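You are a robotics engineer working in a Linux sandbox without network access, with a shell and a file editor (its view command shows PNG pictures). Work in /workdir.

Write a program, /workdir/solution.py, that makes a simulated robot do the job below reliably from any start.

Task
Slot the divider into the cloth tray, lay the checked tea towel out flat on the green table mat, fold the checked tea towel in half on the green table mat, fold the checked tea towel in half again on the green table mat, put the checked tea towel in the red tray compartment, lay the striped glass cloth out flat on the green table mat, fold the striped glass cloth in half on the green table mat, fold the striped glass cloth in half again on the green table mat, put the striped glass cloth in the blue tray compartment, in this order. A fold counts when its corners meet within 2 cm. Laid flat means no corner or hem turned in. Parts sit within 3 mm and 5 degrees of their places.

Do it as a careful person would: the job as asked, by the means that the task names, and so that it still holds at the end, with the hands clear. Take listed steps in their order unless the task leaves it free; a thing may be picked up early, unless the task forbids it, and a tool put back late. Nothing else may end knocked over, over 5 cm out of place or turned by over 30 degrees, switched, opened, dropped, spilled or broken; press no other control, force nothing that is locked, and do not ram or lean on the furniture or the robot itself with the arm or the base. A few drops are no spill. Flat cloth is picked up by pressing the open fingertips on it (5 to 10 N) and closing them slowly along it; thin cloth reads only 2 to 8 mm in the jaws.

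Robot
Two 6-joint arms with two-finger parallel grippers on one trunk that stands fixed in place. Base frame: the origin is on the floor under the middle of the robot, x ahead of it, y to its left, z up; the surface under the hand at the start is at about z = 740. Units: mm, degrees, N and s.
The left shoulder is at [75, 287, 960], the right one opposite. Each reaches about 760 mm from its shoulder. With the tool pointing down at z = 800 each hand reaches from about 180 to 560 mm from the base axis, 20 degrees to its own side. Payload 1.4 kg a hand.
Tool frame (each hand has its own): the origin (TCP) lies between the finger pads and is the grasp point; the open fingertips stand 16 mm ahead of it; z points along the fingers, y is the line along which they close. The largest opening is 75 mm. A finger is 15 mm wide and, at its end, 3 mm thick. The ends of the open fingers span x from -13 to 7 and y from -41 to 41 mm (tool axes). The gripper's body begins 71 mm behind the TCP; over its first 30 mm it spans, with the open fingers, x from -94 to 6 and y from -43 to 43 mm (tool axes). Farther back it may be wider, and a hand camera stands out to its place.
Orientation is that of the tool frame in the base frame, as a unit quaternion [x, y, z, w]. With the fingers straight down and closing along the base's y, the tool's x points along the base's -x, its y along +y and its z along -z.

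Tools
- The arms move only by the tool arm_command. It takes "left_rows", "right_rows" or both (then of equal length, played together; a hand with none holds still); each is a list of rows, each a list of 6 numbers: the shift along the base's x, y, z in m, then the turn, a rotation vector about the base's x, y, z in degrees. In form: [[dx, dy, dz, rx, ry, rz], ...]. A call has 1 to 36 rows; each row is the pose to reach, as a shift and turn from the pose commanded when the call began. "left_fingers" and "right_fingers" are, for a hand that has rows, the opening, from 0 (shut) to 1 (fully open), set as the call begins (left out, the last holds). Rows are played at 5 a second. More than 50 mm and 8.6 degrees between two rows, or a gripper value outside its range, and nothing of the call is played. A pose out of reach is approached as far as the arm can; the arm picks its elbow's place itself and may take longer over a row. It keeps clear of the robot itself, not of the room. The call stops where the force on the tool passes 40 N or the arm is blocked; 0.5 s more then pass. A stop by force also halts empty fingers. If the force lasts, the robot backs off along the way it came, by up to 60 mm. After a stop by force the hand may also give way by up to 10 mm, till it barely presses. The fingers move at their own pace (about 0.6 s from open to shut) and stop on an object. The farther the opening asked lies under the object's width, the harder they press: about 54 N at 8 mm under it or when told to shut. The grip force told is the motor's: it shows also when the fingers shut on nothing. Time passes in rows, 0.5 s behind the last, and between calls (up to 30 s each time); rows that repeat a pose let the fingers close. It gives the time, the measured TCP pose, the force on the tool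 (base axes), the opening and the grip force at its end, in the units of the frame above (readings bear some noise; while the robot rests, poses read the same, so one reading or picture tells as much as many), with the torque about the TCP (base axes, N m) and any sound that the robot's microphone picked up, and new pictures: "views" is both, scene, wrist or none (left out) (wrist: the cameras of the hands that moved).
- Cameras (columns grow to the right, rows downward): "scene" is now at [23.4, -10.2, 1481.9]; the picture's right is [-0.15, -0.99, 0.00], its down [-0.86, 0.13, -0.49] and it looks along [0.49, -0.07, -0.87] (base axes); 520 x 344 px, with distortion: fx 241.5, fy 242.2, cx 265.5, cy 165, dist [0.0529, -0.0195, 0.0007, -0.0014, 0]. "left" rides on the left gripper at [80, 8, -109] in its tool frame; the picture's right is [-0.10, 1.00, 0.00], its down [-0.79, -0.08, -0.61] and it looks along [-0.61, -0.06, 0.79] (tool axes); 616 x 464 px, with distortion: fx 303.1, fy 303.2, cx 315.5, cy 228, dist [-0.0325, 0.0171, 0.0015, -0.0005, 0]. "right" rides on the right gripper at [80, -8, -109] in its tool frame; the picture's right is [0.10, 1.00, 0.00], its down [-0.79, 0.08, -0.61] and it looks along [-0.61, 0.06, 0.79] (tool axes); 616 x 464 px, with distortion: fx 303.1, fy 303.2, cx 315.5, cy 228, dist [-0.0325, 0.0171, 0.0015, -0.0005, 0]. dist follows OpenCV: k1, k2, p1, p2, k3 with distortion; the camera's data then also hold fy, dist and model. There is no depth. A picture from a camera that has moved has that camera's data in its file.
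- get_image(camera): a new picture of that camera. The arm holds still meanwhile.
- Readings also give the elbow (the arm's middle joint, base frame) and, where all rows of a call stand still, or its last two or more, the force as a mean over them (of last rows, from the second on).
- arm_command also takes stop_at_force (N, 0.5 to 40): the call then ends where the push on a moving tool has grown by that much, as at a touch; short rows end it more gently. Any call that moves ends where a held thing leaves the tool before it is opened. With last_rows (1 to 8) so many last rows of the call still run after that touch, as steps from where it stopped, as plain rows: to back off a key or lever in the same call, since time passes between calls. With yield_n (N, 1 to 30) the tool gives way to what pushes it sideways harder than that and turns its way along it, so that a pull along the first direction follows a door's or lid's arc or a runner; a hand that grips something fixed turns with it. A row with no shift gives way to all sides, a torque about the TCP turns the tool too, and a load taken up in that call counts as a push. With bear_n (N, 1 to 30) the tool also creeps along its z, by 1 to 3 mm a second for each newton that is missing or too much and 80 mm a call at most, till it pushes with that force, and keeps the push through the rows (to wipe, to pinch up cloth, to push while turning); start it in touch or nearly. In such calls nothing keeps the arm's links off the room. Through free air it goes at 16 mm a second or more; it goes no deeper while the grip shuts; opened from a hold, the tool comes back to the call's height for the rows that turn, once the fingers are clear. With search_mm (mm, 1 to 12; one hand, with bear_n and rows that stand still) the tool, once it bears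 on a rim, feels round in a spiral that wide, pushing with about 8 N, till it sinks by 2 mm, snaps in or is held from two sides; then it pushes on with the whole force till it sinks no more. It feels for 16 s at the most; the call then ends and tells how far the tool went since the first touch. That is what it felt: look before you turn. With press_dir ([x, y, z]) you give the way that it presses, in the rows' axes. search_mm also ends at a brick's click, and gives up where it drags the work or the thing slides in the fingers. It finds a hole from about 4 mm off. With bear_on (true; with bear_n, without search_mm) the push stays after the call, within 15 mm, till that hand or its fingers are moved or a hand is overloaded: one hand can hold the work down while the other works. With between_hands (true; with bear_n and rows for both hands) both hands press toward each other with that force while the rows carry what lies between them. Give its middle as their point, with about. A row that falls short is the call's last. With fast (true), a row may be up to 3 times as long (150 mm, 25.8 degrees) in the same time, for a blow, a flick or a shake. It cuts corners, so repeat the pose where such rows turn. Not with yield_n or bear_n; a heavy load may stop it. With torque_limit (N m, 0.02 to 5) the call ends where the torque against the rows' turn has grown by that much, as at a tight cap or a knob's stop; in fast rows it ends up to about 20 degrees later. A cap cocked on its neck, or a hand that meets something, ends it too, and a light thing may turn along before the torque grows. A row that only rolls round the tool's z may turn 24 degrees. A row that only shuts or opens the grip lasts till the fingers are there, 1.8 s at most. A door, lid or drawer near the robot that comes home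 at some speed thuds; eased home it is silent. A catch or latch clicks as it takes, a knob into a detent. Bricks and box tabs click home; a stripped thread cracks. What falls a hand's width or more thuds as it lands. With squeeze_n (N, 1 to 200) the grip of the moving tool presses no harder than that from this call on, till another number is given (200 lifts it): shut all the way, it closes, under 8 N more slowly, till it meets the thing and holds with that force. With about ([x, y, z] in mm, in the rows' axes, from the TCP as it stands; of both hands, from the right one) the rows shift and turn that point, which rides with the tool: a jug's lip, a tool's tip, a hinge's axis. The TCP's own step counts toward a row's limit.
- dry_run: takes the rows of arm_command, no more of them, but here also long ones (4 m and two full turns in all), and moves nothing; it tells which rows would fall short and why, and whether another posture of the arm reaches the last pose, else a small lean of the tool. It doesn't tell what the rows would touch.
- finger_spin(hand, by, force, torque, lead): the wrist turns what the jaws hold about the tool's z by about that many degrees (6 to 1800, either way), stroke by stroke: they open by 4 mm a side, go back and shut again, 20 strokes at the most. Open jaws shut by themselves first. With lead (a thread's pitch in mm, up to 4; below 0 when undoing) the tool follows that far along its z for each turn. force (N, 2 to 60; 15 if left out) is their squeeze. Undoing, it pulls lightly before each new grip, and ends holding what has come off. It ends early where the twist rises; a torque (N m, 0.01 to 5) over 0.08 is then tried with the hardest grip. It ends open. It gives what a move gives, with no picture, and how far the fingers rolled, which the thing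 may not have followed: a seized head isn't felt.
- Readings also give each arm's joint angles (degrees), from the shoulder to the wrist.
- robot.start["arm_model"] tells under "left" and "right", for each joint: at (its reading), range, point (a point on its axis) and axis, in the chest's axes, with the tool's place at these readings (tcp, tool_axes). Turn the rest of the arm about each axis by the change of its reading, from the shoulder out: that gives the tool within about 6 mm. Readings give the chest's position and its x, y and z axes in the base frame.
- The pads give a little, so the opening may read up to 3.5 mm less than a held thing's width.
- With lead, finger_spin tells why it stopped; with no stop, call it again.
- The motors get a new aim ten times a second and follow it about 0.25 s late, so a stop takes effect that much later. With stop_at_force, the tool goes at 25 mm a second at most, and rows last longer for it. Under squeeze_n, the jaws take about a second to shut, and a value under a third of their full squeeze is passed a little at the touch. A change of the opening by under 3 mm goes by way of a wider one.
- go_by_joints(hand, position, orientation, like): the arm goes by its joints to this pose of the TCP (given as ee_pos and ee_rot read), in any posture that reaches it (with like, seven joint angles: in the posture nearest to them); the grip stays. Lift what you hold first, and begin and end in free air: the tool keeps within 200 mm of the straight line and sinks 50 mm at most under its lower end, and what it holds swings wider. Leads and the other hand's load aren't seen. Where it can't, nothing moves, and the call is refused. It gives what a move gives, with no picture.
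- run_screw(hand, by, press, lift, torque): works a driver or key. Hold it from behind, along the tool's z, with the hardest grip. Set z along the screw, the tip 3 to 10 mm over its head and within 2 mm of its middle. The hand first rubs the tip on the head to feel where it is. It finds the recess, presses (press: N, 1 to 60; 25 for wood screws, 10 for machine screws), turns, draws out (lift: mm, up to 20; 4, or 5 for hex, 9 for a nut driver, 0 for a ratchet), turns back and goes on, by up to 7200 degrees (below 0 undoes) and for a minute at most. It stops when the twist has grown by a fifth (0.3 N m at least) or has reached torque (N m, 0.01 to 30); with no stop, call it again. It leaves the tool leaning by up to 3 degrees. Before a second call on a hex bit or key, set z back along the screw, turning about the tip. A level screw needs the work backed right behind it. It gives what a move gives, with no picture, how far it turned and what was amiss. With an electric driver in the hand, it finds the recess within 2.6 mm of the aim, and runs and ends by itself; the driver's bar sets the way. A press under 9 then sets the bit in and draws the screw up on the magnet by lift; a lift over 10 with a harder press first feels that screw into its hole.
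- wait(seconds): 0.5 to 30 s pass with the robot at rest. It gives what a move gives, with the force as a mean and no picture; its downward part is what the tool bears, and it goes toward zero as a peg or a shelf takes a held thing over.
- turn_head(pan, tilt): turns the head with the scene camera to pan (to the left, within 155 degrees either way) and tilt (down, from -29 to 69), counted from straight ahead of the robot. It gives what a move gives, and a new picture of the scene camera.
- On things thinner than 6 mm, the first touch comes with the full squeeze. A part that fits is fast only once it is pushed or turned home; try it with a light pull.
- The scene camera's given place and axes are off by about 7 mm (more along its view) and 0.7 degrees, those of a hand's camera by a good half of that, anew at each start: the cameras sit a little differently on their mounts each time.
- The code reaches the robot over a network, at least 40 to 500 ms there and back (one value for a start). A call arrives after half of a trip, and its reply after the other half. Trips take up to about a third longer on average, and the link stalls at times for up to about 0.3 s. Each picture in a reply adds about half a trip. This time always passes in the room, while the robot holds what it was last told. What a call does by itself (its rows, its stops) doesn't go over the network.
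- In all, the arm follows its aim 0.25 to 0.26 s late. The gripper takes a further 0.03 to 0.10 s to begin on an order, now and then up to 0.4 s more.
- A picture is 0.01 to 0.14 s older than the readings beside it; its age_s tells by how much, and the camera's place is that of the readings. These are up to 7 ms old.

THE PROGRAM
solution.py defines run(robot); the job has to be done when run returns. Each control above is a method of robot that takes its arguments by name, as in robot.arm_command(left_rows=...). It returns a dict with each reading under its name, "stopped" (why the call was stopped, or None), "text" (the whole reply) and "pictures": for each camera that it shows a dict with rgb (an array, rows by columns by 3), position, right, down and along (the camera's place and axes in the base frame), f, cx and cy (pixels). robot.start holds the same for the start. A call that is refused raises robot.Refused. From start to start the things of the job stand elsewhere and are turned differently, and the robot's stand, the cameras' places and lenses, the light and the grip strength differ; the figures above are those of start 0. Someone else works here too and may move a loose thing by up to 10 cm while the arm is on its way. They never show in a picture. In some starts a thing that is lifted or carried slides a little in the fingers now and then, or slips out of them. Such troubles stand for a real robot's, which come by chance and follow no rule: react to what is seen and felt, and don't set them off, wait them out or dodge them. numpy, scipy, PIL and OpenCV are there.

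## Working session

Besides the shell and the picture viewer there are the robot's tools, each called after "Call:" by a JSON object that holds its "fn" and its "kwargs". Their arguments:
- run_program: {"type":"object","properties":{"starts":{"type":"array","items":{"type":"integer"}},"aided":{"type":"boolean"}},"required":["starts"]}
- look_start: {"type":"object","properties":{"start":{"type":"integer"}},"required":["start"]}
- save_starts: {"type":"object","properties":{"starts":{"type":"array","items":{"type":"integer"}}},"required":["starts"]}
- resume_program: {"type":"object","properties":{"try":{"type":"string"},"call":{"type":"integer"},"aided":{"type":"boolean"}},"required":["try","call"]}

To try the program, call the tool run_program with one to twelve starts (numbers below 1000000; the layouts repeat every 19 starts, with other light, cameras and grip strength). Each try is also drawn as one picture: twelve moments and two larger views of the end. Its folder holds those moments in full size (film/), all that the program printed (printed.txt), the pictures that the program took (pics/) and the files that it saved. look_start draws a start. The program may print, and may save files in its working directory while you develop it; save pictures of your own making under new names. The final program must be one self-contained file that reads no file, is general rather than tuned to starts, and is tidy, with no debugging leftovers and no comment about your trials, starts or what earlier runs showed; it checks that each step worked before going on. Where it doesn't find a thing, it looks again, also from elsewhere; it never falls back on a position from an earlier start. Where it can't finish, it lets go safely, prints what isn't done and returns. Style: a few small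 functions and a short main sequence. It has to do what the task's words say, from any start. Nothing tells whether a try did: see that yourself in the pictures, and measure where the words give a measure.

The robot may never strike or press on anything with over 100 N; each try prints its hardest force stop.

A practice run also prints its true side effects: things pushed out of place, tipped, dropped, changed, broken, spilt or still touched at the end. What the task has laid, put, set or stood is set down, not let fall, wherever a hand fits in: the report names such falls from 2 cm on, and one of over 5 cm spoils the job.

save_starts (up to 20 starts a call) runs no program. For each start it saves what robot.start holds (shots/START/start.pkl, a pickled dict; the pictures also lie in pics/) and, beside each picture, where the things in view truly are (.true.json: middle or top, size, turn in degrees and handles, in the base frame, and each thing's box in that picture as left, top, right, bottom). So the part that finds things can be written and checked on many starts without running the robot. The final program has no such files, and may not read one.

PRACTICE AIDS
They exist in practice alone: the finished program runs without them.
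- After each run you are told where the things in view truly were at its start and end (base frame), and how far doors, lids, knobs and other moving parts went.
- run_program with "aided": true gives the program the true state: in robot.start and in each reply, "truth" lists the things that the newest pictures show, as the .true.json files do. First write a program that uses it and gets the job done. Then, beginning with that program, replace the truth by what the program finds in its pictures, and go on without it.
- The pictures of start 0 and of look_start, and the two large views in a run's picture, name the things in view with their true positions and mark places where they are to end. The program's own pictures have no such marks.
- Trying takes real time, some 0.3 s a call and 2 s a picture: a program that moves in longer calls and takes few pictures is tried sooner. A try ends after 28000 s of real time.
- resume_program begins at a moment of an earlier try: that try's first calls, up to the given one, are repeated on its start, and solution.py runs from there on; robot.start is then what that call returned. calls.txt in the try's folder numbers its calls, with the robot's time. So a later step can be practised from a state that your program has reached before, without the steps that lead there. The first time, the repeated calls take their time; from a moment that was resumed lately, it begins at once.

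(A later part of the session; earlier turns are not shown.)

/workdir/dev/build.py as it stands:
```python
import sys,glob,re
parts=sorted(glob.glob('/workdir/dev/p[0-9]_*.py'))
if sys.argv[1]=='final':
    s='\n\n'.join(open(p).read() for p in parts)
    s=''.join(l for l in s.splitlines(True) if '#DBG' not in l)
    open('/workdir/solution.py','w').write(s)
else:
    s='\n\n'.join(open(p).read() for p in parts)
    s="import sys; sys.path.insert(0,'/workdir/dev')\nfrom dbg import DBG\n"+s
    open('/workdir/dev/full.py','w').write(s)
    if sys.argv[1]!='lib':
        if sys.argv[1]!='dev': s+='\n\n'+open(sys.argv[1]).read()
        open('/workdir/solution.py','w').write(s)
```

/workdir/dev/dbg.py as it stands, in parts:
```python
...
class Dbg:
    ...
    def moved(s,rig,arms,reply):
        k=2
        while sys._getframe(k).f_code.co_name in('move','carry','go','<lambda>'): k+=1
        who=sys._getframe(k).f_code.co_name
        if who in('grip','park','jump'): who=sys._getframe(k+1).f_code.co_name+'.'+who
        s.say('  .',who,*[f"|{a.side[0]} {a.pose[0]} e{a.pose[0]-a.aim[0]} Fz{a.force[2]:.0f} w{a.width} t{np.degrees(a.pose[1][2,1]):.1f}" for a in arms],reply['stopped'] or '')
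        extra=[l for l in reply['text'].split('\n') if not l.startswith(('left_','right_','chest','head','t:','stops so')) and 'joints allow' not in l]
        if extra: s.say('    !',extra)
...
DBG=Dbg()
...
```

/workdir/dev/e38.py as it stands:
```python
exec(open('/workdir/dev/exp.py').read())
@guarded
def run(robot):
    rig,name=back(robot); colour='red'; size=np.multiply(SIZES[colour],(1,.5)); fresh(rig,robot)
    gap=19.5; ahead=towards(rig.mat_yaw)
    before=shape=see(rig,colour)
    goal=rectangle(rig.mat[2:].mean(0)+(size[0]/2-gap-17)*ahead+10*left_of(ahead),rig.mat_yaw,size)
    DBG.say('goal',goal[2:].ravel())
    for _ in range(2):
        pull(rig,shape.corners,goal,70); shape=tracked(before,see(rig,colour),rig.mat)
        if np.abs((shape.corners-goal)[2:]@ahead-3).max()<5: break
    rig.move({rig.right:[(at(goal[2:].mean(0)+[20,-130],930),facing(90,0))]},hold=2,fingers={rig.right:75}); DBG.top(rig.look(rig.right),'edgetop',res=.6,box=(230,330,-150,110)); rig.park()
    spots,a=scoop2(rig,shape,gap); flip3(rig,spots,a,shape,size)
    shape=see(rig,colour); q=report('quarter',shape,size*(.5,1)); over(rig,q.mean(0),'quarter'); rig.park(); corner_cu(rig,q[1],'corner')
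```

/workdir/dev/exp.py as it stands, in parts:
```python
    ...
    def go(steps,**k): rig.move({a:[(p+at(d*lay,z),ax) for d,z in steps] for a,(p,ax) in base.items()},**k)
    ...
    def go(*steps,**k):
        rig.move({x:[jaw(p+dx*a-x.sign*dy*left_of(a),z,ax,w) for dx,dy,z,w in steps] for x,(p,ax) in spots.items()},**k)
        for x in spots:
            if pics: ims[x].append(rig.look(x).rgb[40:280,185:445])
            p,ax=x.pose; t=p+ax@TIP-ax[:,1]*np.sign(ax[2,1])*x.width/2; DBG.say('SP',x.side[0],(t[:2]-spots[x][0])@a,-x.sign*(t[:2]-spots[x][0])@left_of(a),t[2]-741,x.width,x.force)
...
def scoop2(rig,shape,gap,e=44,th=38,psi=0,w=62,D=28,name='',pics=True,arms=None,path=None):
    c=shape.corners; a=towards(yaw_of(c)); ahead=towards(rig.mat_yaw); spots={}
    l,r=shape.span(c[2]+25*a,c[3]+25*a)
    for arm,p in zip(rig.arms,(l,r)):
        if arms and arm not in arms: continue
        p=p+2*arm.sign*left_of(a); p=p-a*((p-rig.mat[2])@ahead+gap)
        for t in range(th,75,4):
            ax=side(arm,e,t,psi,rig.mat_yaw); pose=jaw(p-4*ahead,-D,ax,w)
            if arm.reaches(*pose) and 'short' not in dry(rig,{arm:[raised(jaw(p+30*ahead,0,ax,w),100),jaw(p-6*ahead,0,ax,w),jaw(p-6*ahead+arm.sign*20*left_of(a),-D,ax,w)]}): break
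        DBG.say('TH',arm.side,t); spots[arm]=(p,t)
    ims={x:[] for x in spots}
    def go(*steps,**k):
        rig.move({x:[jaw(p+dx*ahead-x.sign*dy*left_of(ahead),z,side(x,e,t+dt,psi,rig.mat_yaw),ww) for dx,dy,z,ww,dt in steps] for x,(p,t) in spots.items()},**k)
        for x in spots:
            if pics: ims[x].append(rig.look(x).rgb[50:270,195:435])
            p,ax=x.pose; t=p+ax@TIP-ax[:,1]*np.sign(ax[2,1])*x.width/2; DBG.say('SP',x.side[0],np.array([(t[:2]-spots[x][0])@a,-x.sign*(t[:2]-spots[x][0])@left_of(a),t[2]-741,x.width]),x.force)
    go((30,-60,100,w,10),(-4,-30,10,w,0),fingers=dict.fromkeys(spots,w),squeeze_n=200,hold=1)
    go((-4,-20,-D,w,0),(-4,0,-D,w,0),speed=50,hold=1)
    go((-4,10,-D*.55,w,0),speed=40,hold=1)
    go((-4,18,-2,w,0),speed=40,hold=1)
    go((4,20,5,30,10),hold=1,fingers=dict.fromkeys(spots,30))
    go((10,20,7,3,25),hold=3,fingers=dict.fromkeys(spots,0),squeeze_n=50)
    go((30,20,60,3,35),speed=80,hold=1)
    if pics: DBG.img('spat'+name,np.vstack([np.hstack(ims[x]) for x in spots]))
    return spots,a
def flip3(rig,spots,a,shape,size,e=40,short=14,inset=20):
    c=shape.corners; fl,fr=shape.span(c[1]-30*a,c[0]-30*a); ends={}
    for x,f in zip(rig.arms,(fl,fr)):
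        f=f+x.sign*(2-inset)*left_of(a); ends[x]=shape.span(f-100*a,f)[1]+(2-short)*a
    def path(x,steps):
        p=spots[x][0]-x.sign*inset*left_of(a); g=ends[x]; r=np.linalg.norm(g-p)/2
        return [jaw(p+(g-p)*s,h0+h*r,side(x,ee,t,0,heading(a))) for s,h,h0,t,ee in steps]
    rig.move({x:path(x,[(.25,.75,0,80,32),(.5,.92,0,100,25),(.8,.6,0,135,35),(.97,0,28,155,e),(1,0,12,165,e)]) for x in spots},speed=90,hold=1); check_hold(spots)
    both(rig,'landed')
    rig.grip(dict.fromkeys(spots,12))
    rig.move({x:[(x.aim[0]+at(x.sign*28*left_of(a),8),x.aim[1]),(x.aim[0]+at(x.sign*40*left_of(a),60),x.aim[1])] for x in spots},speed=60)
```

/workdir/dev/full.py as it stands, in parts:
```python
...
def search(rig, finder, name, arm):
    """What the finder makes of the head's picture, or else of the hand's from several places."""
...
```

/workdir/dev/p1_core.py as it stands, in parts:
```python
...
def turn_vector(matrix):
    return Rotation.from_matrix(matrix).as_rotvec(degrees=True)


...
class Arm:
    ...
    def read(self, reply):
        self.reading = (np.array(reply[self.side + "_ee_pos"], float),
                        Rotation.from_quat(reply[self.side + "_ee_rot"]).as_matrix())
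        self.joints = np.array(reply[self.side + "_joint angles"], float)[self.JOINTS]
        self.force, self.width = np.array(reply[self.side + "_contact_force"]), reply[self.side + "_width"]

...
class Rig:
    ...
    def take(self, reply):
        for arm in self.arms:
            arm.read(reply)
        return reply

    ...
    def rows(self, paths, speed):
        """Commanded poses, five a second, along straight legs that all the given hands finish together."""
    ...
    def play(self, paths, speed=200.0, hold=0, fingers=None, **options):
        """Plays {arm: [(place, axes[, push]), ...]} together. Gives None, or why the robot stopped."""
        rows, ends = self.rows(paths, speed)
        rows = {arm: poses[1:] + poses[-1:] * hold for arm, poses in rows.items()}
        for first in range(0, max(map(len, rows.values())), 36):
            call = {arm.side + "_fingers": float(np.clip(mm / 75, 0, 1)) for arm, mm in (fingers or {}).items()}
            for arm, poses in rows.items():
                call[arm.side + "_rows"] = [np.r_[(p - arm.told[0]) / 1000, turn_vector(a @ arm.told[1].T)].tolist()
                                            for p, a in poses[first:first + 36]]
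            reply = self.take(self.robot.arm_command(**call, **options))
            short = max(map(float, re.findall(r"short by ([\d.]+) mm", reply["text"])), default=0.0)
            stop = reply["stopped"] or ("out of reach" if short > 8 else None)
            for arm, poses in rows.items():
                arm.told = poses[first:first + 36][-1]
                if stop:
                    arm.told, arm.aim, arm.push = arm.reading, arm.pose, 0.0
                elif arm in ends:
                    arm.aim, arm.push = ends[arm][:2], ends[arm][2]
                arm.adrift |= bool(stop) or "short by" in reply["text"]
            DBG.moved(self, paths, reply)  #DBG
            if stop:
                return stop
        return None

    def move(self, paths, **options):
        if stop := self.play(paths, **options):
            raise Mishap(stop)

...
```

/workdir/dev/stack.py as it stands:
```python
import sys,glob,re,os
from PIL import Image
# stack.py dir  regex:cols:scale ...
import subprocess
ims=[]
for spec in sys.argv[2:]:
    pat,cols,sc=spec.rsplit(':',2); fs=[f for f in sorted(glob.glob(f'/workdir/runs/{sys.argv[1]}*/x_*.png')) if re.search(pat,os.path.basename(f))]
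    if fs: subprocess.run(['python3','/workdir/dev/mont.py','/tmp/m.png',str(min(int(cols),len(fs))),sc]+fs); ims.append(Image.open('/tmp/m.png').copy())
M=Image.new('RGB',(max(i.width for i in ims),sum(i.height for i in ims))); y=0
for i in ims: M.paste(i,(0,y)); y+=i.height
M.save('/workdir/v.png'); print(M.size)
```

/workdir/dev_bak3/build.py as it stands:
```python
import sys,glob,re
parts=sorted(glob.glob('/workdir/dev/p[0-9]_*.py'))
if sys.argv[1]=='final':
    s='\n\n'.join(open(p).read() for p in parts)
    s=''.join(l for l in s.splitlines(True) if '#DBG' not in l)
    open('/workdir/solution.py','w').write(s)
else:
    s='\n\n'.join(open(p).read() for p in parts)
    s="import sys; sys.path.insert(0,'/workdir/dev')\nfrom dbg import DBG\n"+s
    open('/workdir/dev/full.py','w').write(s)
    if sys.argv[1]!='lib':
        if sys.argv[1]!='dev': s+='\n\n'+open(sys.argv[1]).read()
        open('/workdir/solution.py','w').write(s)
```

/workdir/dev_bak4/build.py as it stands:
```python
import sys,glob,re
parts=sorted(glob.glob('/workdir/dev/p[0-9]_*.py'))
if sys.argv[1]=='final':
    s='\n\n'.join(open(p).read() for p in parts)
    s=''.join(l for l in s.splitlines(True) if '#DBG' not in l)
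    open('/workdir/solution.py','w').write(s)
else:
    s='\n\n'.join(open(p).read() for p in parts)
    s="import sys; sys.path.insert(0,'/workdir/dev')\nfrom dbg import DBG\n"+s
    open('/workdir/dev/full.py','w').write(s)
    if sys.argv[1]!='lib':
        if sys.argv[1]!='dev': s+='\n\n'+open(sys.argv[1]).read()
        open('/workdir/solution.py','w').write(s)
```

```bash
cd /workdir; cat dev/p2_divider.py; cat dev/show.sh dev/lg.sh; ls runs | tail -20
```

```text
# ---------------------------------------------------------------- tray and divider

FLOOR_Z, RIM_Z = 746.0, 780.0
TRAY_INSIDE = (378.0, 238.0)
FLOOR_SIZE, FLOOR_AT = (173.0, 234.0), {"red": 100.5, "blue": -100.5}
DIVIDER = np.array([236.0, 14.0, 52.0])
BOX = np.array([[x, y, z] for x in (-0.5, 0.5) for y in (-0.5, 0.5) for z in (-0.5, 0.5)])


def beyond(view, rays, corners):
    """By about how many pixels the rays pass outside the convex body with these corners."""
    local = (corners - view.place) @ view.axes
    planes = np.cross(local[:, None], local).reshape(-1, 3)
    planes = planes[((planes @ local.T).max(1) < 1e-3) & planes.any(1)]
    return 300 * (rays @ planes.T / np.hypot(planes[:, 0], planes[:, 1])).max(1)


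def fit_pose(misfit, pose, spread):
    """The pose near the given one that fits best, and its points' median misfit."""
    def errors(x, scale):
        misses = misfit(*remounted(*pose, x * spread))
        return np.r_[np.sign(misses) * scale * np.sqrt(np.log1p((misses / scale) ** 2) * 40 / len(misses)), x]

    x = np.zeros(6)
    for scale in (12, 4, 1.5):
        x = least_squares(errors, x, args=(scale,), max_nfev=15).x
    pose = remounted(*pose, x * spread)
    return pose, np.median(np.abs(misfit(*pose)))


def thinned(points, count=250):
    return points[::len(points) // count + 1]


def fit_tray(view, guess, colours=("red", "blue"), divider=None):
    """The tray's pose (middle of its floor) from where its coloured floors meet wood, or None."""
    rays = {}
    for colour in colours:
        points, _, _, outer = outline(view.rgb, blobs(ndi.binary_opening(dyed(view.rgb, colour, 2.1), iterations=2), 300))
        keep = np.linalg.norm(view.ground(points, FLOOR_Z) - (guess[0] + guess[1][:, 0] * FLOOR_AT[colour])[:2], axis=1) < 175
        if divider:
            keep &= beyond(view, view.rays(points), divider[0] + BOX * DIVIDER @ divider[1].T) > 9
        rays[colour] = view.rays(thinned(points[keep & (outer[:, 1] > 1.15 * outer[:, 2])]))
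    if sum(map(len, rays.values())) < 60:
        return None

    def misfit(place, axes):
        rim = place + (BOX[::2] * [*TRAY_INSIDE, 0] + UP * (RIM_Z - FLOOR_Z)) @ axes.T
        floors = {c: place + (BOX[::2] * [*FLOOR_SIZE, 0] + [FLOOR_AT[c], 0, 0]) @ axes.T for c in rays}
        return np.concatenate([np.maximum(beyond(view, rays[c], floors[c]), beyond(view, rays[c], rim)) for c in rays])

    pose, miss = fit_pose(misfit, guess, np.array([10, 10, 1.5, 0.3, 0.3, 3]))
    DBG.say("tray", pose[0], turn_vector(pose[1]), miss)  #DBG
    return pose if miss < 1.5 else None


def spot_tray(view, yaw, colours=("red", "blue")):
    plan, middles = Plan(view, FLOOR_Z, box=(250, 890, -640, -100)), []
    for colour in colours:
        plain = ndi.distance_transform_edt(dyed(plan.rgb, colour, 1.9) & plan.seen) * plan.step > 35
        if not plain.any():
            return None
        middles.append(plan.places[plain].mean(0))
    yaw = heading(middles[0] - middles[1]) if len(middles) == 2 else yaw
    middle = np.mean([m - FLOOR_AT[c] * towards(yaw) for c, m in zip(colours, middles)], 0)
    return fit_tray(view, (at(middle, FLOOR_Z), turn([0, 0, yaw])), colours)


def is_dark_wood(rgb):
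    r, g, b = cv2.GaussianBlur(rgb.astype(np.float32), (0, 0), 0.8).transpose(2, 0, 1) + 2
    return (g < 85) & (r > 1.02 * g) & (r < 2 * g) & (r > 1.22 * b) & (g > b)


def off_tray(view, rays, tray):
    shell = tray[0] + (BOX * [TRAY_INSIDE[0] + 12, TRAY_INSIDE[1] + 12, RIM_Z - TABLE_Z] + 14 * UP) @ tray[1].T
    return beyond(view, rays, shell) > 1.5


def fit_divider(view, guess, spread, tray=None):
    """The divider's pose (its middle) from its dark outline, leaving out what may be the tray's wall; or None."""
    points, _, inner, outer = outline(view.rgb, blobs(ndi.binary_opening(is_dark_wood(view.rgb)), 60), 3.0)
    if len(points) < 40:
        return None
    rays = view.rays(points)
    near = np.abs(beyond(view, rays, guess[0] + BOX * DIVIDER @ guess[1].T)) < 4 + 4500 / np.linalg.norm(guess[0] - view.place)
    rays = thinned(rays[near & (outer.max(1) > 1.25 * inner.max(1)) & (tray is None or off_tray(view, rays, tray))])
    if len(rays) < 40:
        return None
    pose, miss = fit_pose(lambda place, axes: beyond(view, rays, place + BOX * DIVIDER @ axes.T), guess, np.array(spread))
    DBG.say("divider", pose[0], heading(pose[1][:, 0]), pose[1][2, :2] * 57.3, miss, len(rays))  #DBG
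    DBG.box(view, rays, pose[0] + BOX * DIVIDER @ pose[1].T)  #DBG
    return pose if miss < 1 + 300 / np.linalg.norm(pose[0] - view.place) else None


def spot_divider(view, tray):
    """The divider where it stands outside the tray."""
    z = TABLE_Z + DIVIDER[2] / 2
    plan = Plan(view, z, 3.0, (280, 880, -600, 200))
    free = off_tray(view, view.rays(plan.pixels), tray).reshape(plan.seen.shape)
    dark = plan.redraw(is_dark_wood(view.rgb).astype(np.float32)) * free
    cells, best = np.stack(np.mgrid[-52:53, -52:53], -1) * plan.step, (0.35, None, None)
    for yaw in range(-90, 90, 2):
        along, across = np.abs(cells @ towards(yaw)), np.abs(cells @ towards(yaw + 90))
        bar, ring = (along < 130) & (across < 13), (along < 150) & (across < 30)
        score = cv2.filter2D(dark, -1, bar / bar.sum() - 0.5 * (ring & ~bar) / (ring & ~bar).sum())
        if score.max() > best[0]:
            best = score.max(), plan.places.reshape(-1, 2)[score.argmax()], yaw
    DBG.say("bar", best)  #DBG
    return None if best[1] is None else fit_divider(view, (at(best[1], z), turn([0, 0, best[2]])), [8, 8, 0, 0, 0, 3], tray)


# How the hand holds the divider: from above, near the end that its camera sees.
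HOLD = np.array([-62.0, 0.0, 19.0]), facing(0, 20)


def joined(pose, relative):
    return pose[0] + pose[1] @ relative[0], pose[1] @ relative[1]


def inverse(pose):
    return -pose[1].T @ pose[0], pose[1].T


def raised(pose, height):
    return pose[0] + height * UP, pose[1]


def take_divider(rig, tray, divider):
    """Grips the divider; gives its pose, or None."""
    arm = rig.right
    for back, height in ((35, 60), (18, 36)):
        rig.play({arm: [joined(divider, (HOLD[0] + [-back, 0, height], HOLD[1]))]}, hold=2, fingers={arm: 34}, squeeze_n=200)
        divider = fit_divider(rig.look(arm), divider, [8, 8, 0, 0, 0, 3], tray)
        if divider is None:
            return None
    if rig.play({arm: [raised(joined(divider, HOLD), 28), joined(divider, HOLD)]}, speed=60, hold=1):
        return None
    rig.grip({arm: 0}, rows=3)
    return divider if 9 < arm.width < 17 else None


def slot_pose(tray, along=0.0, across=0.0, lift=0.0, tilt=0.0, swing=0.0):
    """A pose of the divider, counted from its seat at the lower corner of the end by the mat."""
    seat, corner = tray[1] @ turn([0, 0, -90]), DIVIDER * [0.5, 0, 0.5]
    axes = seat @ turn([0, 0, swing]) @ turn([0, -tilt, 0])
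    return tray[0] + seat @ [along - corner[0], across, lift] + axes @ corner, axes


def slot_state(tray, pose):
    """The five numbers of slot_pose for a pose of the divider."""
    place, axes = joined(inverse(slot_pose(tray)), pose)
    corner = DIVIDER * [0.5, 0, 0.5]
    return np.r_[place + corner - axes @ corner, np.degrees(np.arcsin(axes[2, 0])), heading(axes[:, 0])]


def wiggle(start, end, swing, rows=18):
    """Slot states from start to end, with a swing about them that dies away."""
    return [np.add(start, np.subtract(end, start) * min(1, 1.3 * k / rows)) + np.multiply(swing, np.sin(k * 1.05) * min(1, (rows - k) / 6))
            for k in range(1, rows + 1)]


def insert_divider(rig, tray):
    """Sets one end of the held divider into its slot, draws it to the wall and lowers the other end."""
    arm, held, rim = rig.right, inverse(HOLD), RIM_Z - FLOOR_Z

    def go(states, **options):
        rig.move({arm: [joined(slot_pose(tray, *state), inverse(held)) for state in states]}, **options)
        DBG.say("slot", np.array(states[-1], float), slot_state(tray, joined(arm.pose, held)))  #DBG
        if arm.width < 9:
            raise Mishap("the divider has left the fingers")
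        return slot_state(tray, joined(arm.pose, held))

    rig.move({arm: [raised(arm.aim, max(5.0, RIM_Z + 63 - arm.aim[0][2]))]}, speed=80)
    go([(14, 32, rim + 14, 6, 0)], speed=120, hold=2)
    view = rig.look(arm)
    held = joined(inverse(arm.pose), fit_divider(view, joined(arm.pose, held), [6, 1, 1, 0, 0, 0.5]) or joined(arm.pose, held))
    tray = fit_tray(view, tray, divider=joined(arm.pose, held)) or tray
    DBG.say("held", joined(HOLD, held)[0], turn_vector(joined(HOLD, held)[1]))  #DBG
    go([(9, 0, rim + 12, 6, 0)], speed=60)
    for short, width in ((9, 4), (13, 7), (24, 4)):
        if go(wiggle((short, 0, rim + 4, 6, 0), (short, 0, 20, 6, 0), (0, width, 0, 0, 0)))[2] < 27:
            break
    else:
        raise Mishap("the divider's end rests on the rim")
    for start, end, width in ((short, -8, short / 5), (5, -5, 5), (6, -5, 9)):
        if go(wiggle((start, 0, 20, 6, 0), (end, 0, 20, 6, 0), (0, width, 0, 0, 0), 12 if end < -5 else 18))[0] < 2.5:
            break
    if go(wiggle((-7, 0, 20, 6, 0), (-7, 0, 14, 0, 0), (0, 0, 0, 0, 1.5)))[3] > 3:
        go(wiggle((-9, 0, 14, 0, 0), (-9, 0, 14, 0, 0), (0, 0, 0, 0, 3)))
    _, _, lift, tilt, _ = go([(0, 0, -7, 0, 0)], speed=30, hold=2)
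    rig.look(arm)  #DBG
    if lift > 16 or tilt > 1.6:
        raise Mishap("the divider does not go down")


def divider_is_seated(rig, tray):
    arm = rig.right
    rig.play({arm: [(at(tray[0][:2] - [40, 0], 880), facing(0, 12))]}, hold=2)
    view = rig.look(arm)
    tray = fit_tray(view, tray, divider=slot_pose(tray)) or tray
    seen = fit_divider(view, slot_pose(tray), [0, 0, 5, 0, 3, 0])
    return seen is not None and -9 < seen[0][2] - slot_pose(tray)[0][2] < 2 and abs(seen[1][2, 0]) < 0.025


def succeeds(step, *arguments):
    try:
        step(*arguments)
    except Mishap as mishap:
        print(f"{step.__name__}: {mishap}")
        DBG.say("MISHAP", step.__name__, mishap)  #DBG
        return False
    return True


def slot_divider(rig):
    arm = rig.right
    for _ in range(5):
        tray = search(rig, lambda view: spot_tray(view, rig.mat_yaw), "tray", arm)
        stand = take_divider(rig, tray, search(rig, lambda view: spot_divider(view, tray), "divider", arm))
        if stand and not any(succeeds(insert_divider, rig, tray) for _ in range(3) if arm.width > 9) and arm.width > 9:
            rig.play({arm: [raised(arm.aim, RIM_Z + 85 - arm.aim[0][2]), raised(joined(stand, HOLD), 80), raised(joined(stand, HOLD), -2)]},
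                     speed=80, hold=2)
        rig.grip({arm: 34})
        rig.play({arm: [raised(arm.aim, 60)]})
        seated = stand and divider_is_seated(rig, tray)
        rig.park(wide=True)
        if seated:
            return
    raise Trouble("the divider would not go into its slot")
#!/bin/bash
r=$(ls -d /workdir/runs/* | tail -1); n=${r##*/}; n=${n%%_*}
grep -vE "  \. |FROM|resume" $r/log.txt | cut -c1-200 | tail -${T:-30}; python3 /workdir/dev/stack.py $n "$@"
#!/bin/bash
# lg.sh RUN [regex]
for d in $(ls -d /workdir/runs/$1_*); do echo "== ${d##*/}"; grep -hE "${2:-flat\?|FOLD|MISHAP|CRASH|TROUBLE|VARI}" $d/log.txt | sed -E 's/\.[0-9]?([] ])/\1/g; s/  */ /g; s/\[ /[/g; s/ \]/]/g' | cut -c1-140; done
060_start167
060_start168
060_start169
060_start170
060_start171
060_start172
060_start173
060_start174
060_start175
060_start176
061_start137
062_start1
063_start137
064_start137
065_start137
066_start137
067_start137
068_start137
069_start137
070_start137
```

```bash
cd /workdir; grep -h -A1 -B1 "short" runs/070_start137/log.txt | cut -c1-420 | head -20; echo; grep -h "short by" runs/060*/log.txt | cut -c1-300 | sed -E 's/[0-9]+(\.[0-9]+)?/N/g' | sort | uniq -c | sort -rn | head; grep -c "short by" runs/060*/log.txt
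```

```text
[161 306s]   . scoop2 |l [322.2 132.  870.6] e[38.1 33.4 87.8] Fz1 w62.0 t27.3 |r [ 321.  -185.7  873.2] e[ 38.2 -35.   90.4] Fz-1 w62.0 t-26.2 
[161 306s]     ! ['right hand out of reach, approached as far as the arm can: row 20 (row 20: joint 6 at its end (1 is at the shoulder); short by 3.0 mm and 4.0 degrees)']
[162 306s] SP l [ 29.  -61.8  99.9  62. ] [-2.1  1.8  1.2]
--
[182 328s]   . flip3 |l [557.5 100.  919. ] e[0. 0. 0.] Fz-0 w0.0 t-39.2 |r [ 529.5 -150.3  921.6] e[0. 0. 0.] Fz1 w0.1 t40.1 
[182 328s]     ! ['right hand out of reach, approached as far as the arm can: row 16 (row 16: joint 4 at its end (1 is at the shoulder); short by 14.0 mm and 4.0 degrees)']
[182 328s] CRASH Traceback (most recent call last):

      1 [N Ns]     ! ['right hand out of reach, approached as far as the arm can: row N (row N: the arm would meet the other arm; short by N mm and N degrees)']
      1 [N Ns]     ! ['left hand out of reach, approached as far as the arm can: row N (row N: joint N, N at its end (N is at the shoulder); short by N mm and N degrees)']
runs/060_start165/log.txt:0
runs/060_start166/log.txt:0
runs/060_start167/log.txt:0
runs/060_start168/log.txt:0
runs/060_start169/log.txt:0
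runs/060_start170/log.txt:1
runs/060_start171/log.txt:0
runs/060_start172/log.txt:0
runs/060_start173/log.txt:0
runs/060_start174/log.txt:0
runs/060_start175/log.txt:0
runs/060_start176/log.txt:1
```

```bash
cd /workdir; cp -r dev dev_bak5; python3 - <<'E'
p='dev/p1_core.py'; s=open(p).read()
old=s[s.index("        for first in range(0, max(map(len, rows.values())), 36):"):s.index("    def move(self, paths, **options):")]
new='''        while any(rows.values()):
            call = {arm.side + "_fingers": float(np.clip(mm / 75, 0, 1)) for arm, mm in (fingers or {}).items()}
            for arm, poses in rows.items():
                call[arm.side + "_rows"] = [np.r_[(p - arm.told[0]) / 1000, turn_vector(a @ arm.told[1].T)].tolist()
                                            for p, a in poses[:36]]
            reply = self.take(self.robot.arm_command(**call, **options))
            short = [(int(row), float(mm)) for row, mm in re.findall(r"\\(row (\\d+):.*?short by ([\\d.]+) mm", reply["text"])]
            played = min(short)[0] if short else 36         # a row that falls short ends the call
            stop = reply["stopped"] or ("out of reach" if any(mm > 8 for _, mm in short) else None)
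            for arm, poses in rows.items():
                arm.told, rows[arm] = poses[:played][-1], poses[played:]
                if stop:
                    arm.told, arm.aim, arm.push = arm.reading, arm.pose, 0.0
                elif arm in ends:
                    arm.aim, arm.push = ends[arm][:2], ends[arm][2]
                arm.adrift |= bool(stop or short)
            DBG.moved(self, paths, reply)  #DBG
            if stop:
                return stop
        return None

'''
s=s.replace(old,new); open(p,'w').write(s)
p='dev/exp.py'; s=open(p).read()
s=s.replace("go((30,-60,100,w,10),(-4,-30,10,w,0),","go((30,-40,100,w,30),(-4,-20,10,w,3),")
s=s.replace("go((-4,-20,-D,w,0),(-4,0,-D,w,0),","go((-4,-14,-D,w,0),(-4,0,-D,w,0),")
s=s.replace("[(.25,.75,0,80,32),(.5,.92,0,100,25),(.8,.6,0,135,35),","[(.25,.75,0,80,42),(.5,.92,0,100,42),(.8,.6,0,135,42),")
open(p,'w').write(s)
E
python3 dev/build.py dev/e38.py
```

```text
(no output)
```

Call:
{"fn": "resume_program", "kwargs": {"try": "061_start137", "call": 137}}

```text
start 137: the program ran to its end; ended at 347 s after 56 calls; force stops 0; side effects: none; picture: runs/071_start137/film.png
truly, at the start (base frame, mm): cloth tray middle [499.0, -427.0, 760.0], turned -89.0 degrees; tray divider middle [570.0, -261.0, 766.0], turned -1.0 degrees; checked tea towel middle [607.0, 301.0, 754.0]; green table mat top [575.0, -30.0, 741.0], turned -90.0 degrees; red tray compartment top [597.0, -425.0, 746.0], turned -89.0 degrees; striped glass cloth middle [398.0, 305.0, 750.0]; blue tray compartment top [401.0, -428.0, 746.0], turned -89.0 degrees; lemon curd jar middle [385.0, -660.0, 766.0], turned -90.0 degrees; plum jam jar middle [375.0, -755.0, 766.0], turned -90.0 degrees; shortbread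 box middle [505.0, -660.0, 756.0], turned 3.0 degrees; fudge box middle [490.0, -750.0, 755.0], turned -4.0 degrees
truly, at the end (base frame, mm): cloth tray middle [499.0, -427.0, 760.0], turned -89.0 degrees; tray divider middle [498.0, -426.0, 772.0], turned -89.0 degrees; checked tea towel middle [491.0, -18.0, 747.0]; green table mat top [575.0, -30.0, 741.0], turned -90.0 degrees; red tray compartment top [597.0, -425.0, 746.0], turned -89.0 degrees; striped glass cloth middle [399.0, 304.0, 750.0]; blue tray compartment top [401.0, -428.0, 746.0], turned -89.0 degrees; lemon curd jar middle [385.0, -660.0, 766.0], turned -90.0 degrees; shortbread box middle [505.0, -660.0, 756.0], turned 3.0 degrees
061_start137 halfred
```

```bash
cd /workdir; dev/show.sh 'spat:1:0.9' 'landed|quarter|corner:3:0.8'
```

```text
[141 261s] goal [ 257.4   74.   256.3 -126. ]
[148 275s] TRACK [-0.9 -0.7  0.1] 2.34 [ 257.    77.7  266.2 -131. ]
[155 288s] TRACK [-9.   0.5  0.4] 2.36 [ 255.2   76.4  265.7 -132.1]
[159 298s] TH left 38
[160 298s] TH right 38
[162 305s] SP l [ -1.6 -19.   11.8  62. ] [ 0.9 -0.3  0.2]
[163 305s] SP r [ -3.3 -19.2  11.   62.1] [ 1.2 -0.7  1. ]
[165 309s] SP l [ -4.6  -0.9 -27.9  62. ] [-0.2  0.3  1.1]
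[166 309s] SP r [ -4.5   0.5 -28.5  62.1] [-1.8 -0.3 -2.4]
[168 312s] SP l [ -4.4   8.7 -16.4  62. ] [-0.7 -0.7 -1.4]
[169 312s] SP r [ -5.6   9.8 -16.2  62.1] [ 0.5 -0.9 -0.9]
[171 314s] SP l [-5.4 17.1 -2.4 62. ] [-0.3  1.1 -4.1]
[172 314s] SP r [-4.5 18.  -2.4 62.1] [ 2.2 -0.3 -0.9]
[174 316s] SP l [ 2.1 19.1  3.9 30.3] [-0.1 -0.7 -1.2]
[175 316s] SP r [ 2.9 20.   4.4 30.2] [ 0.2  0.3 -0.8]
[177 319s] SP l [11.1 21.9  8.4  1.4] [-0.2  0.5  1.5]
[178 319s] SP r [11.1 21.3  8.3  2.4] [-1.   0.5  0.7]
[180 322s] SP l [29.7 20.7 59.   1.3] [-0.9  0.2 -1.6]
[181 322s] SP r [30.2 20.4 59.   2.4] [-5.3  0.4  0.4]
[188 336s] FOLD quarter area 1.14 [-0.9  0.7  1.3  1.3] out [10.8  5.7] [192.3 162.4 206.4 167.2] [497.6 -27.1] 1.72
(1776, 716)
```

View /workdir/v.png

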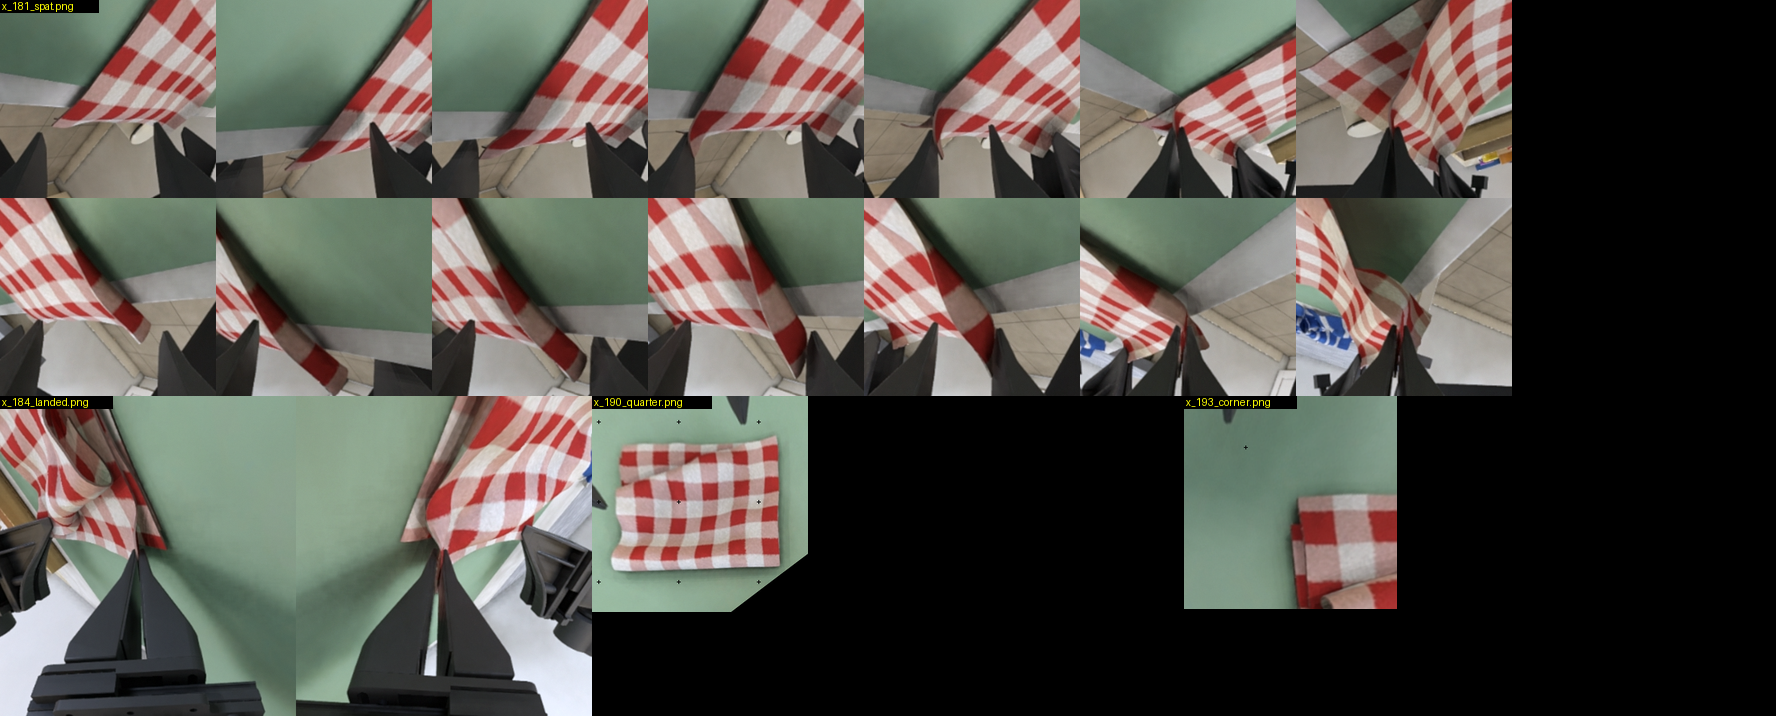

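```bash
cd /workdir; python3 - <<'E'
p='dev/exp.py'; s=open(p).read()
s=s.replace("go((-4,10,-D*.55,w,0),speed=40,hold=1)","go((-4,26,-D,w,0),speed=40,hold=1)")
s=s.replace("go((-4,18,-2,w,0),speed=40,hold=1)","go((-4,31,-2,w,0),speed=40,hold=1)")
s=s.replace("go((4,20,5,30,10),","go((4,31,5,30,10),").replace("go((10,20,7,3,25),","go((10,31,7,3,25),").replace("go((30,20,60,3,35),","go((30,31,60,3,35),")
s=s.replace("e=40,short=14,inset=20","e=40,short=14,inset=31")
open(p,'w').write(s)
E
python3 dev/build.py dev/e38.py
```

```text
(no output)
```

Call:
{"fn": "resume_program", "kwargs": {"try": "061_start137", "call": 137}}

```text
start 137: the program ran to its end; ended at 347 s after 56 calls; force stops 0; side effects: none; picture: runs/072_start137/film.png
truly, at the start (base frame, mm): cloth tray middle [499.0, -427.0, 760.0], turned -89.0 degrees; tray divider middle [570.0, -261.0, 766.0], turned -1.0 degrees; checked tea towel middle [607.0, 301.0, 754.0]; green table mat top [575.0, -30.0, 741.0], turned -90.0 degrees; red tray compartment top [597.0, -425.0, 746.0], turned -89.0 degrees; striped glass cloth middle [398.0, 305.0, 750.0]; blue tray compartment top [401.0, -428.0, 746.0], turned -89.0 degrees; lemon curd jar middle [385.0, -660.0, 766.0], turned -90.0 degrees; plum jam jar middle [375.0, -755.0, 766.0], turned -90.0 degrees; shortbread box middle [505.0, -660.0, 756.0], turned 3.0 degrees; fudge box middle [490.0, -750.0, 755.0], turned -4.0 degrees
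truly, at the end (base frame, mm): cloth tray middle [499.0, -427.0, 760.0], turned -89.0 degrees; tray divider middle [498.0, -426.0, 772.0], turned -89.0 degrees; checked tea towel middle [494.0, -17.0, 746.0]; green table mat top [575.0, -30.0, 741.0], turned -90.0 degrees; red tray compartment top [597.0, -425.0, 746.0], turned -89.0 degrees; striped glass cloth middle [399.0, 304.0, 750.0]; blue tray compartment top [401.0, -428.0, 746.0], turned -89.0 degrees; lemon curd jar middle [385.0, -660.0, 766.0], turned -90.0 degrees; shortbread box middle [505.0, -660.0, 756.0], turned 3.0 degrees
061_start137 halfred
```

```bash
cd /workdir; T=3 dev/show.sh 'spat:1:1' 'landed|quarter|corner:3:0.8'
```

```text
[180 321s] SP l [30.  32.3 60.   2.2] [ 2.  -1.6 -3.9]
[181 321s] SP r [30.6 31.8 59.2  2.3] [ 1.9  0.5 -1.7]
[188 336s] FOLD quarter area 1.21 [-1.4 -1.  -1.2 -1. ] out [16.2  6.8] [199.1 167.7 204.7 168. ] [502.7 -25.1] -0.24
(1776, 760)
```

View /workdir/v.png

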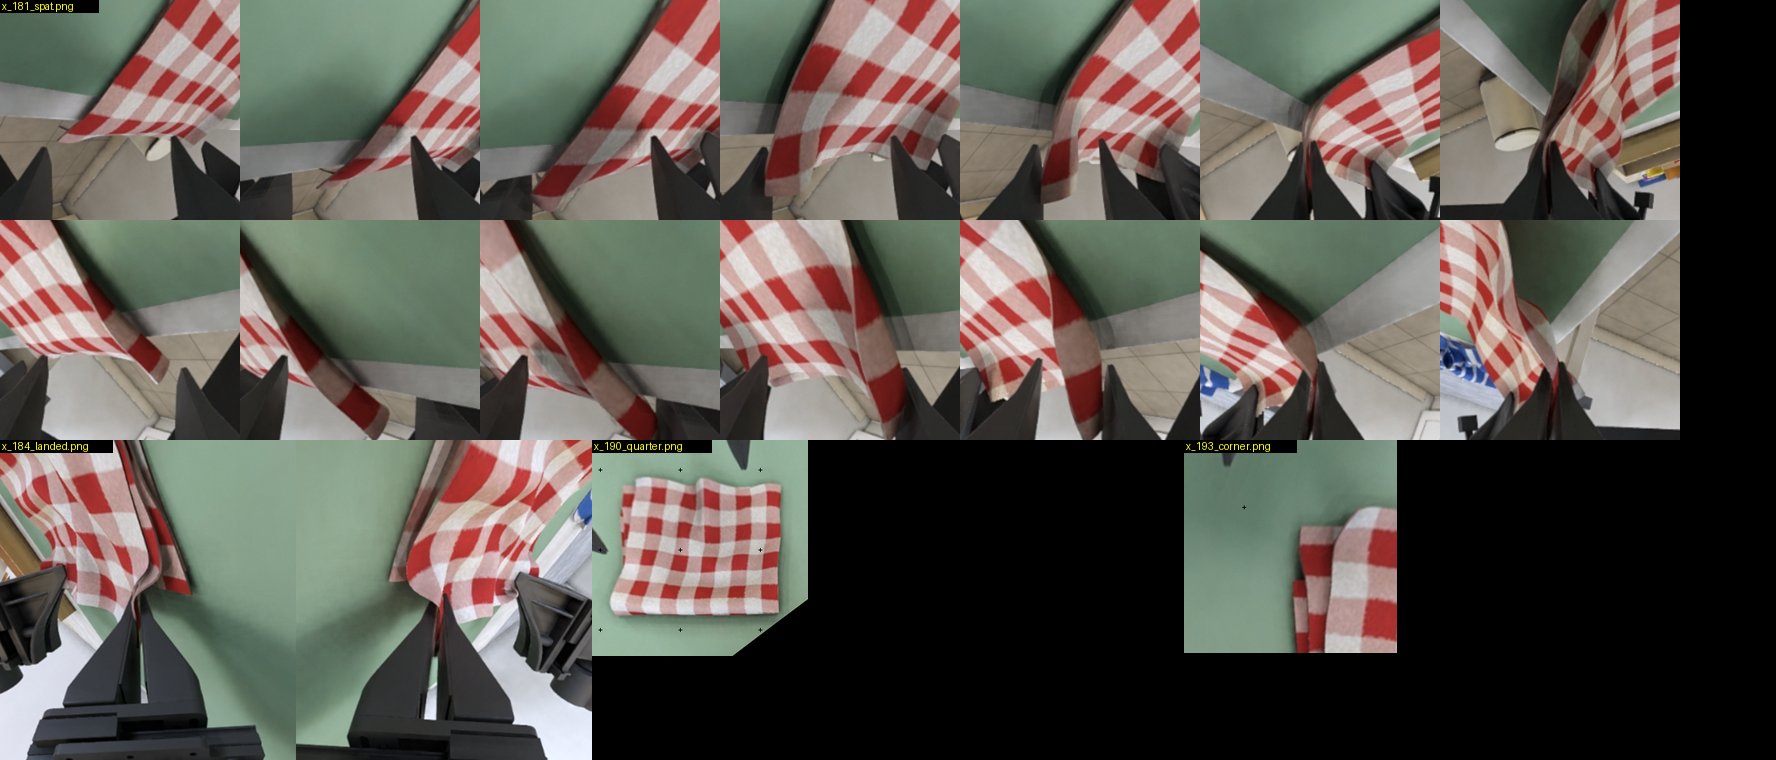

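```bash
cd /workdir; ls runs/061_start137 | grep -E "half|flat" ; ls runs/072_start137 | tr '\n' ' '; python3 - <<'E'
import cv2,glob,numpy as np
a=cv2.imread(sorted(glob.glob('runs/061_start137/x_*half.png'))[0])
bs=[cv2.imread(f) for f in sorted(glob.glob('runs/072_start137/x_*_top.png'))[:3]]
bs=[cv2.resize(b[:,120:330],None,fx=2,fy=2,interpolation=cv2.INTER_CUBIC) for b in bs]
a=cv2.resize(a,None,fx=2,fy=2,interpolation=cv2.INTER_CUBIC)
H=max(i.shape[0] for i in [a]+bs)
cv2.imwrite('v.png',np.hstack([np.pad(i,((0,H-i.shape[0]),(0,0),(0,0))) for i in [a]+bs]))
E
```

```text
m_halfred.pkl
x_163_half.png
x_189_half.png
x_217_half.png
calls.txt film film.png log.txt pics printed.txt solution.py v_141_scene.pkl v_148_scene.pkl v_155_scene.pkl v_157_right.pkl v_162_left.pkl v_163_right.pkl v_165_left.pkl v_166_right.pkl v_168_left.pkl v_169_right.pkl v_171_left.pkl v_172_right.pkl v_174_left.pkl v_175_right.pkl v_177_left.pkl v_178_right.pkl v_180_left.pkl v_181_right.pkl v_183_left.pkl v_184_right.pkl v_188_scene.pkl v_190_right.pkl v_193_left.pkl x_141_scene.png x_141_top.png x_148_scene.png x_148_top.png x_155_scene.png x_155_top.png x_157_edgetop.png x_157_right.png x_162_left.png x_163_right.png x_165_left.png x_166_right.png x_168_left.png x_169_right.png x_171_left.png x_172_right.png x_174_left.png x_175_right.png x_177_left.png x_178_right.png x_180_left.png x_181_right.png x_181_spat.png x_183_left.png x_184_landed.png x_184_right.png x_188_scene.png x_188_top.png x_190_quarter.png x_190_right.png x_193_corner.png x_193_left.png 
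```

View /workdir/v.png

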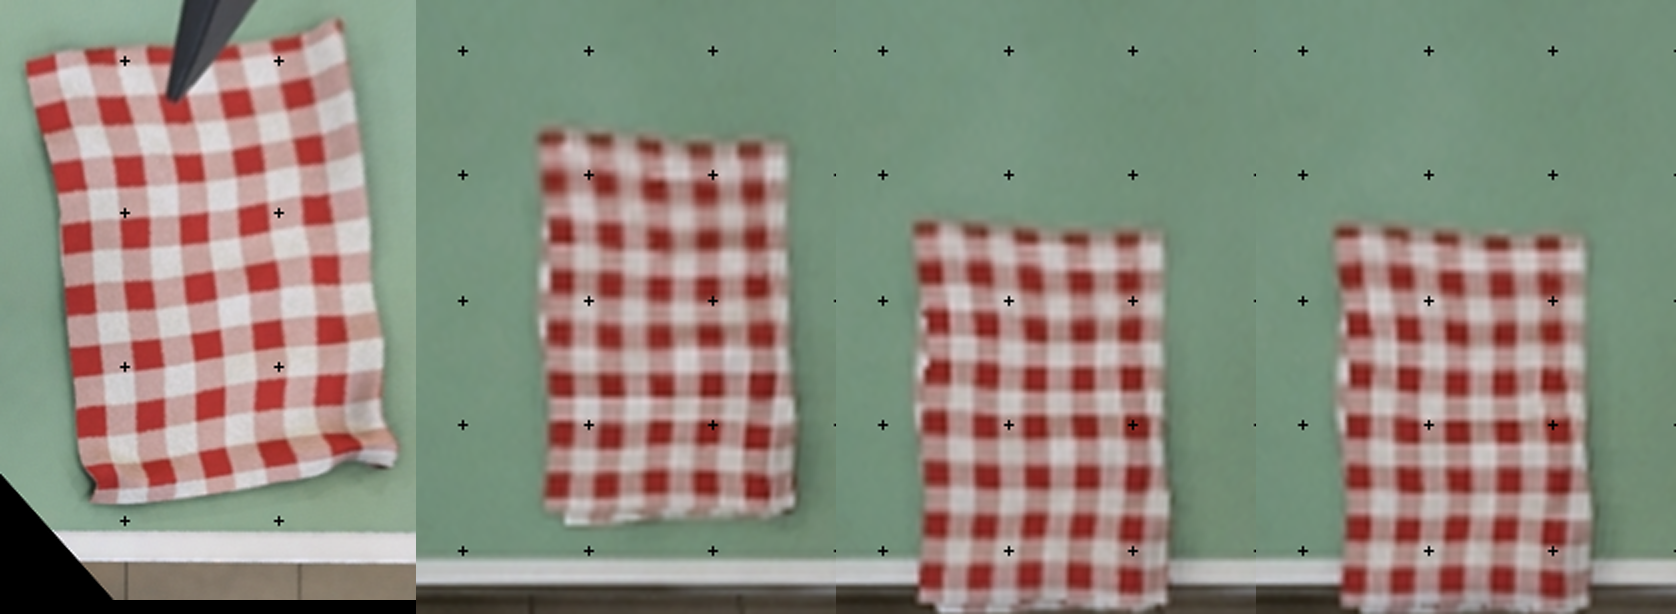

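```bash
cd /workdir; python3 - <<'E'
import cv2,glob,numpy as np,re
rows=[[],[]]
for d in sorted(glob.glob('runs/060_*')):
    fs=sorted(glob.glob(d+'/x_*_half.png')); tag=re.search(r'TAG (\S+)',open(d+'/log.txt').read())[1]
    for k,f in enumerate(fs[:2]):
        a=cv2.imread(f)[10:290,5:205]; a=cv2.resize(a,None,fx=1.5,fy=1.5,interpolation=cv2.INTER_CUBIC); cv2.putText(a,d[-3:]+' '+tag,(2,14),0,.5,(0,255,255),1); rows[k].append(a)
ims=rows[0][:11]+[rows[0][0]*0]+rows[1][:11]+[rows[0][0]*0]
cv2.imwrite('v.png',np.vstack([np.hstack(ims[i:i+6]) for i in range(0,24,6)]))
E
```

```text
(no output)
```

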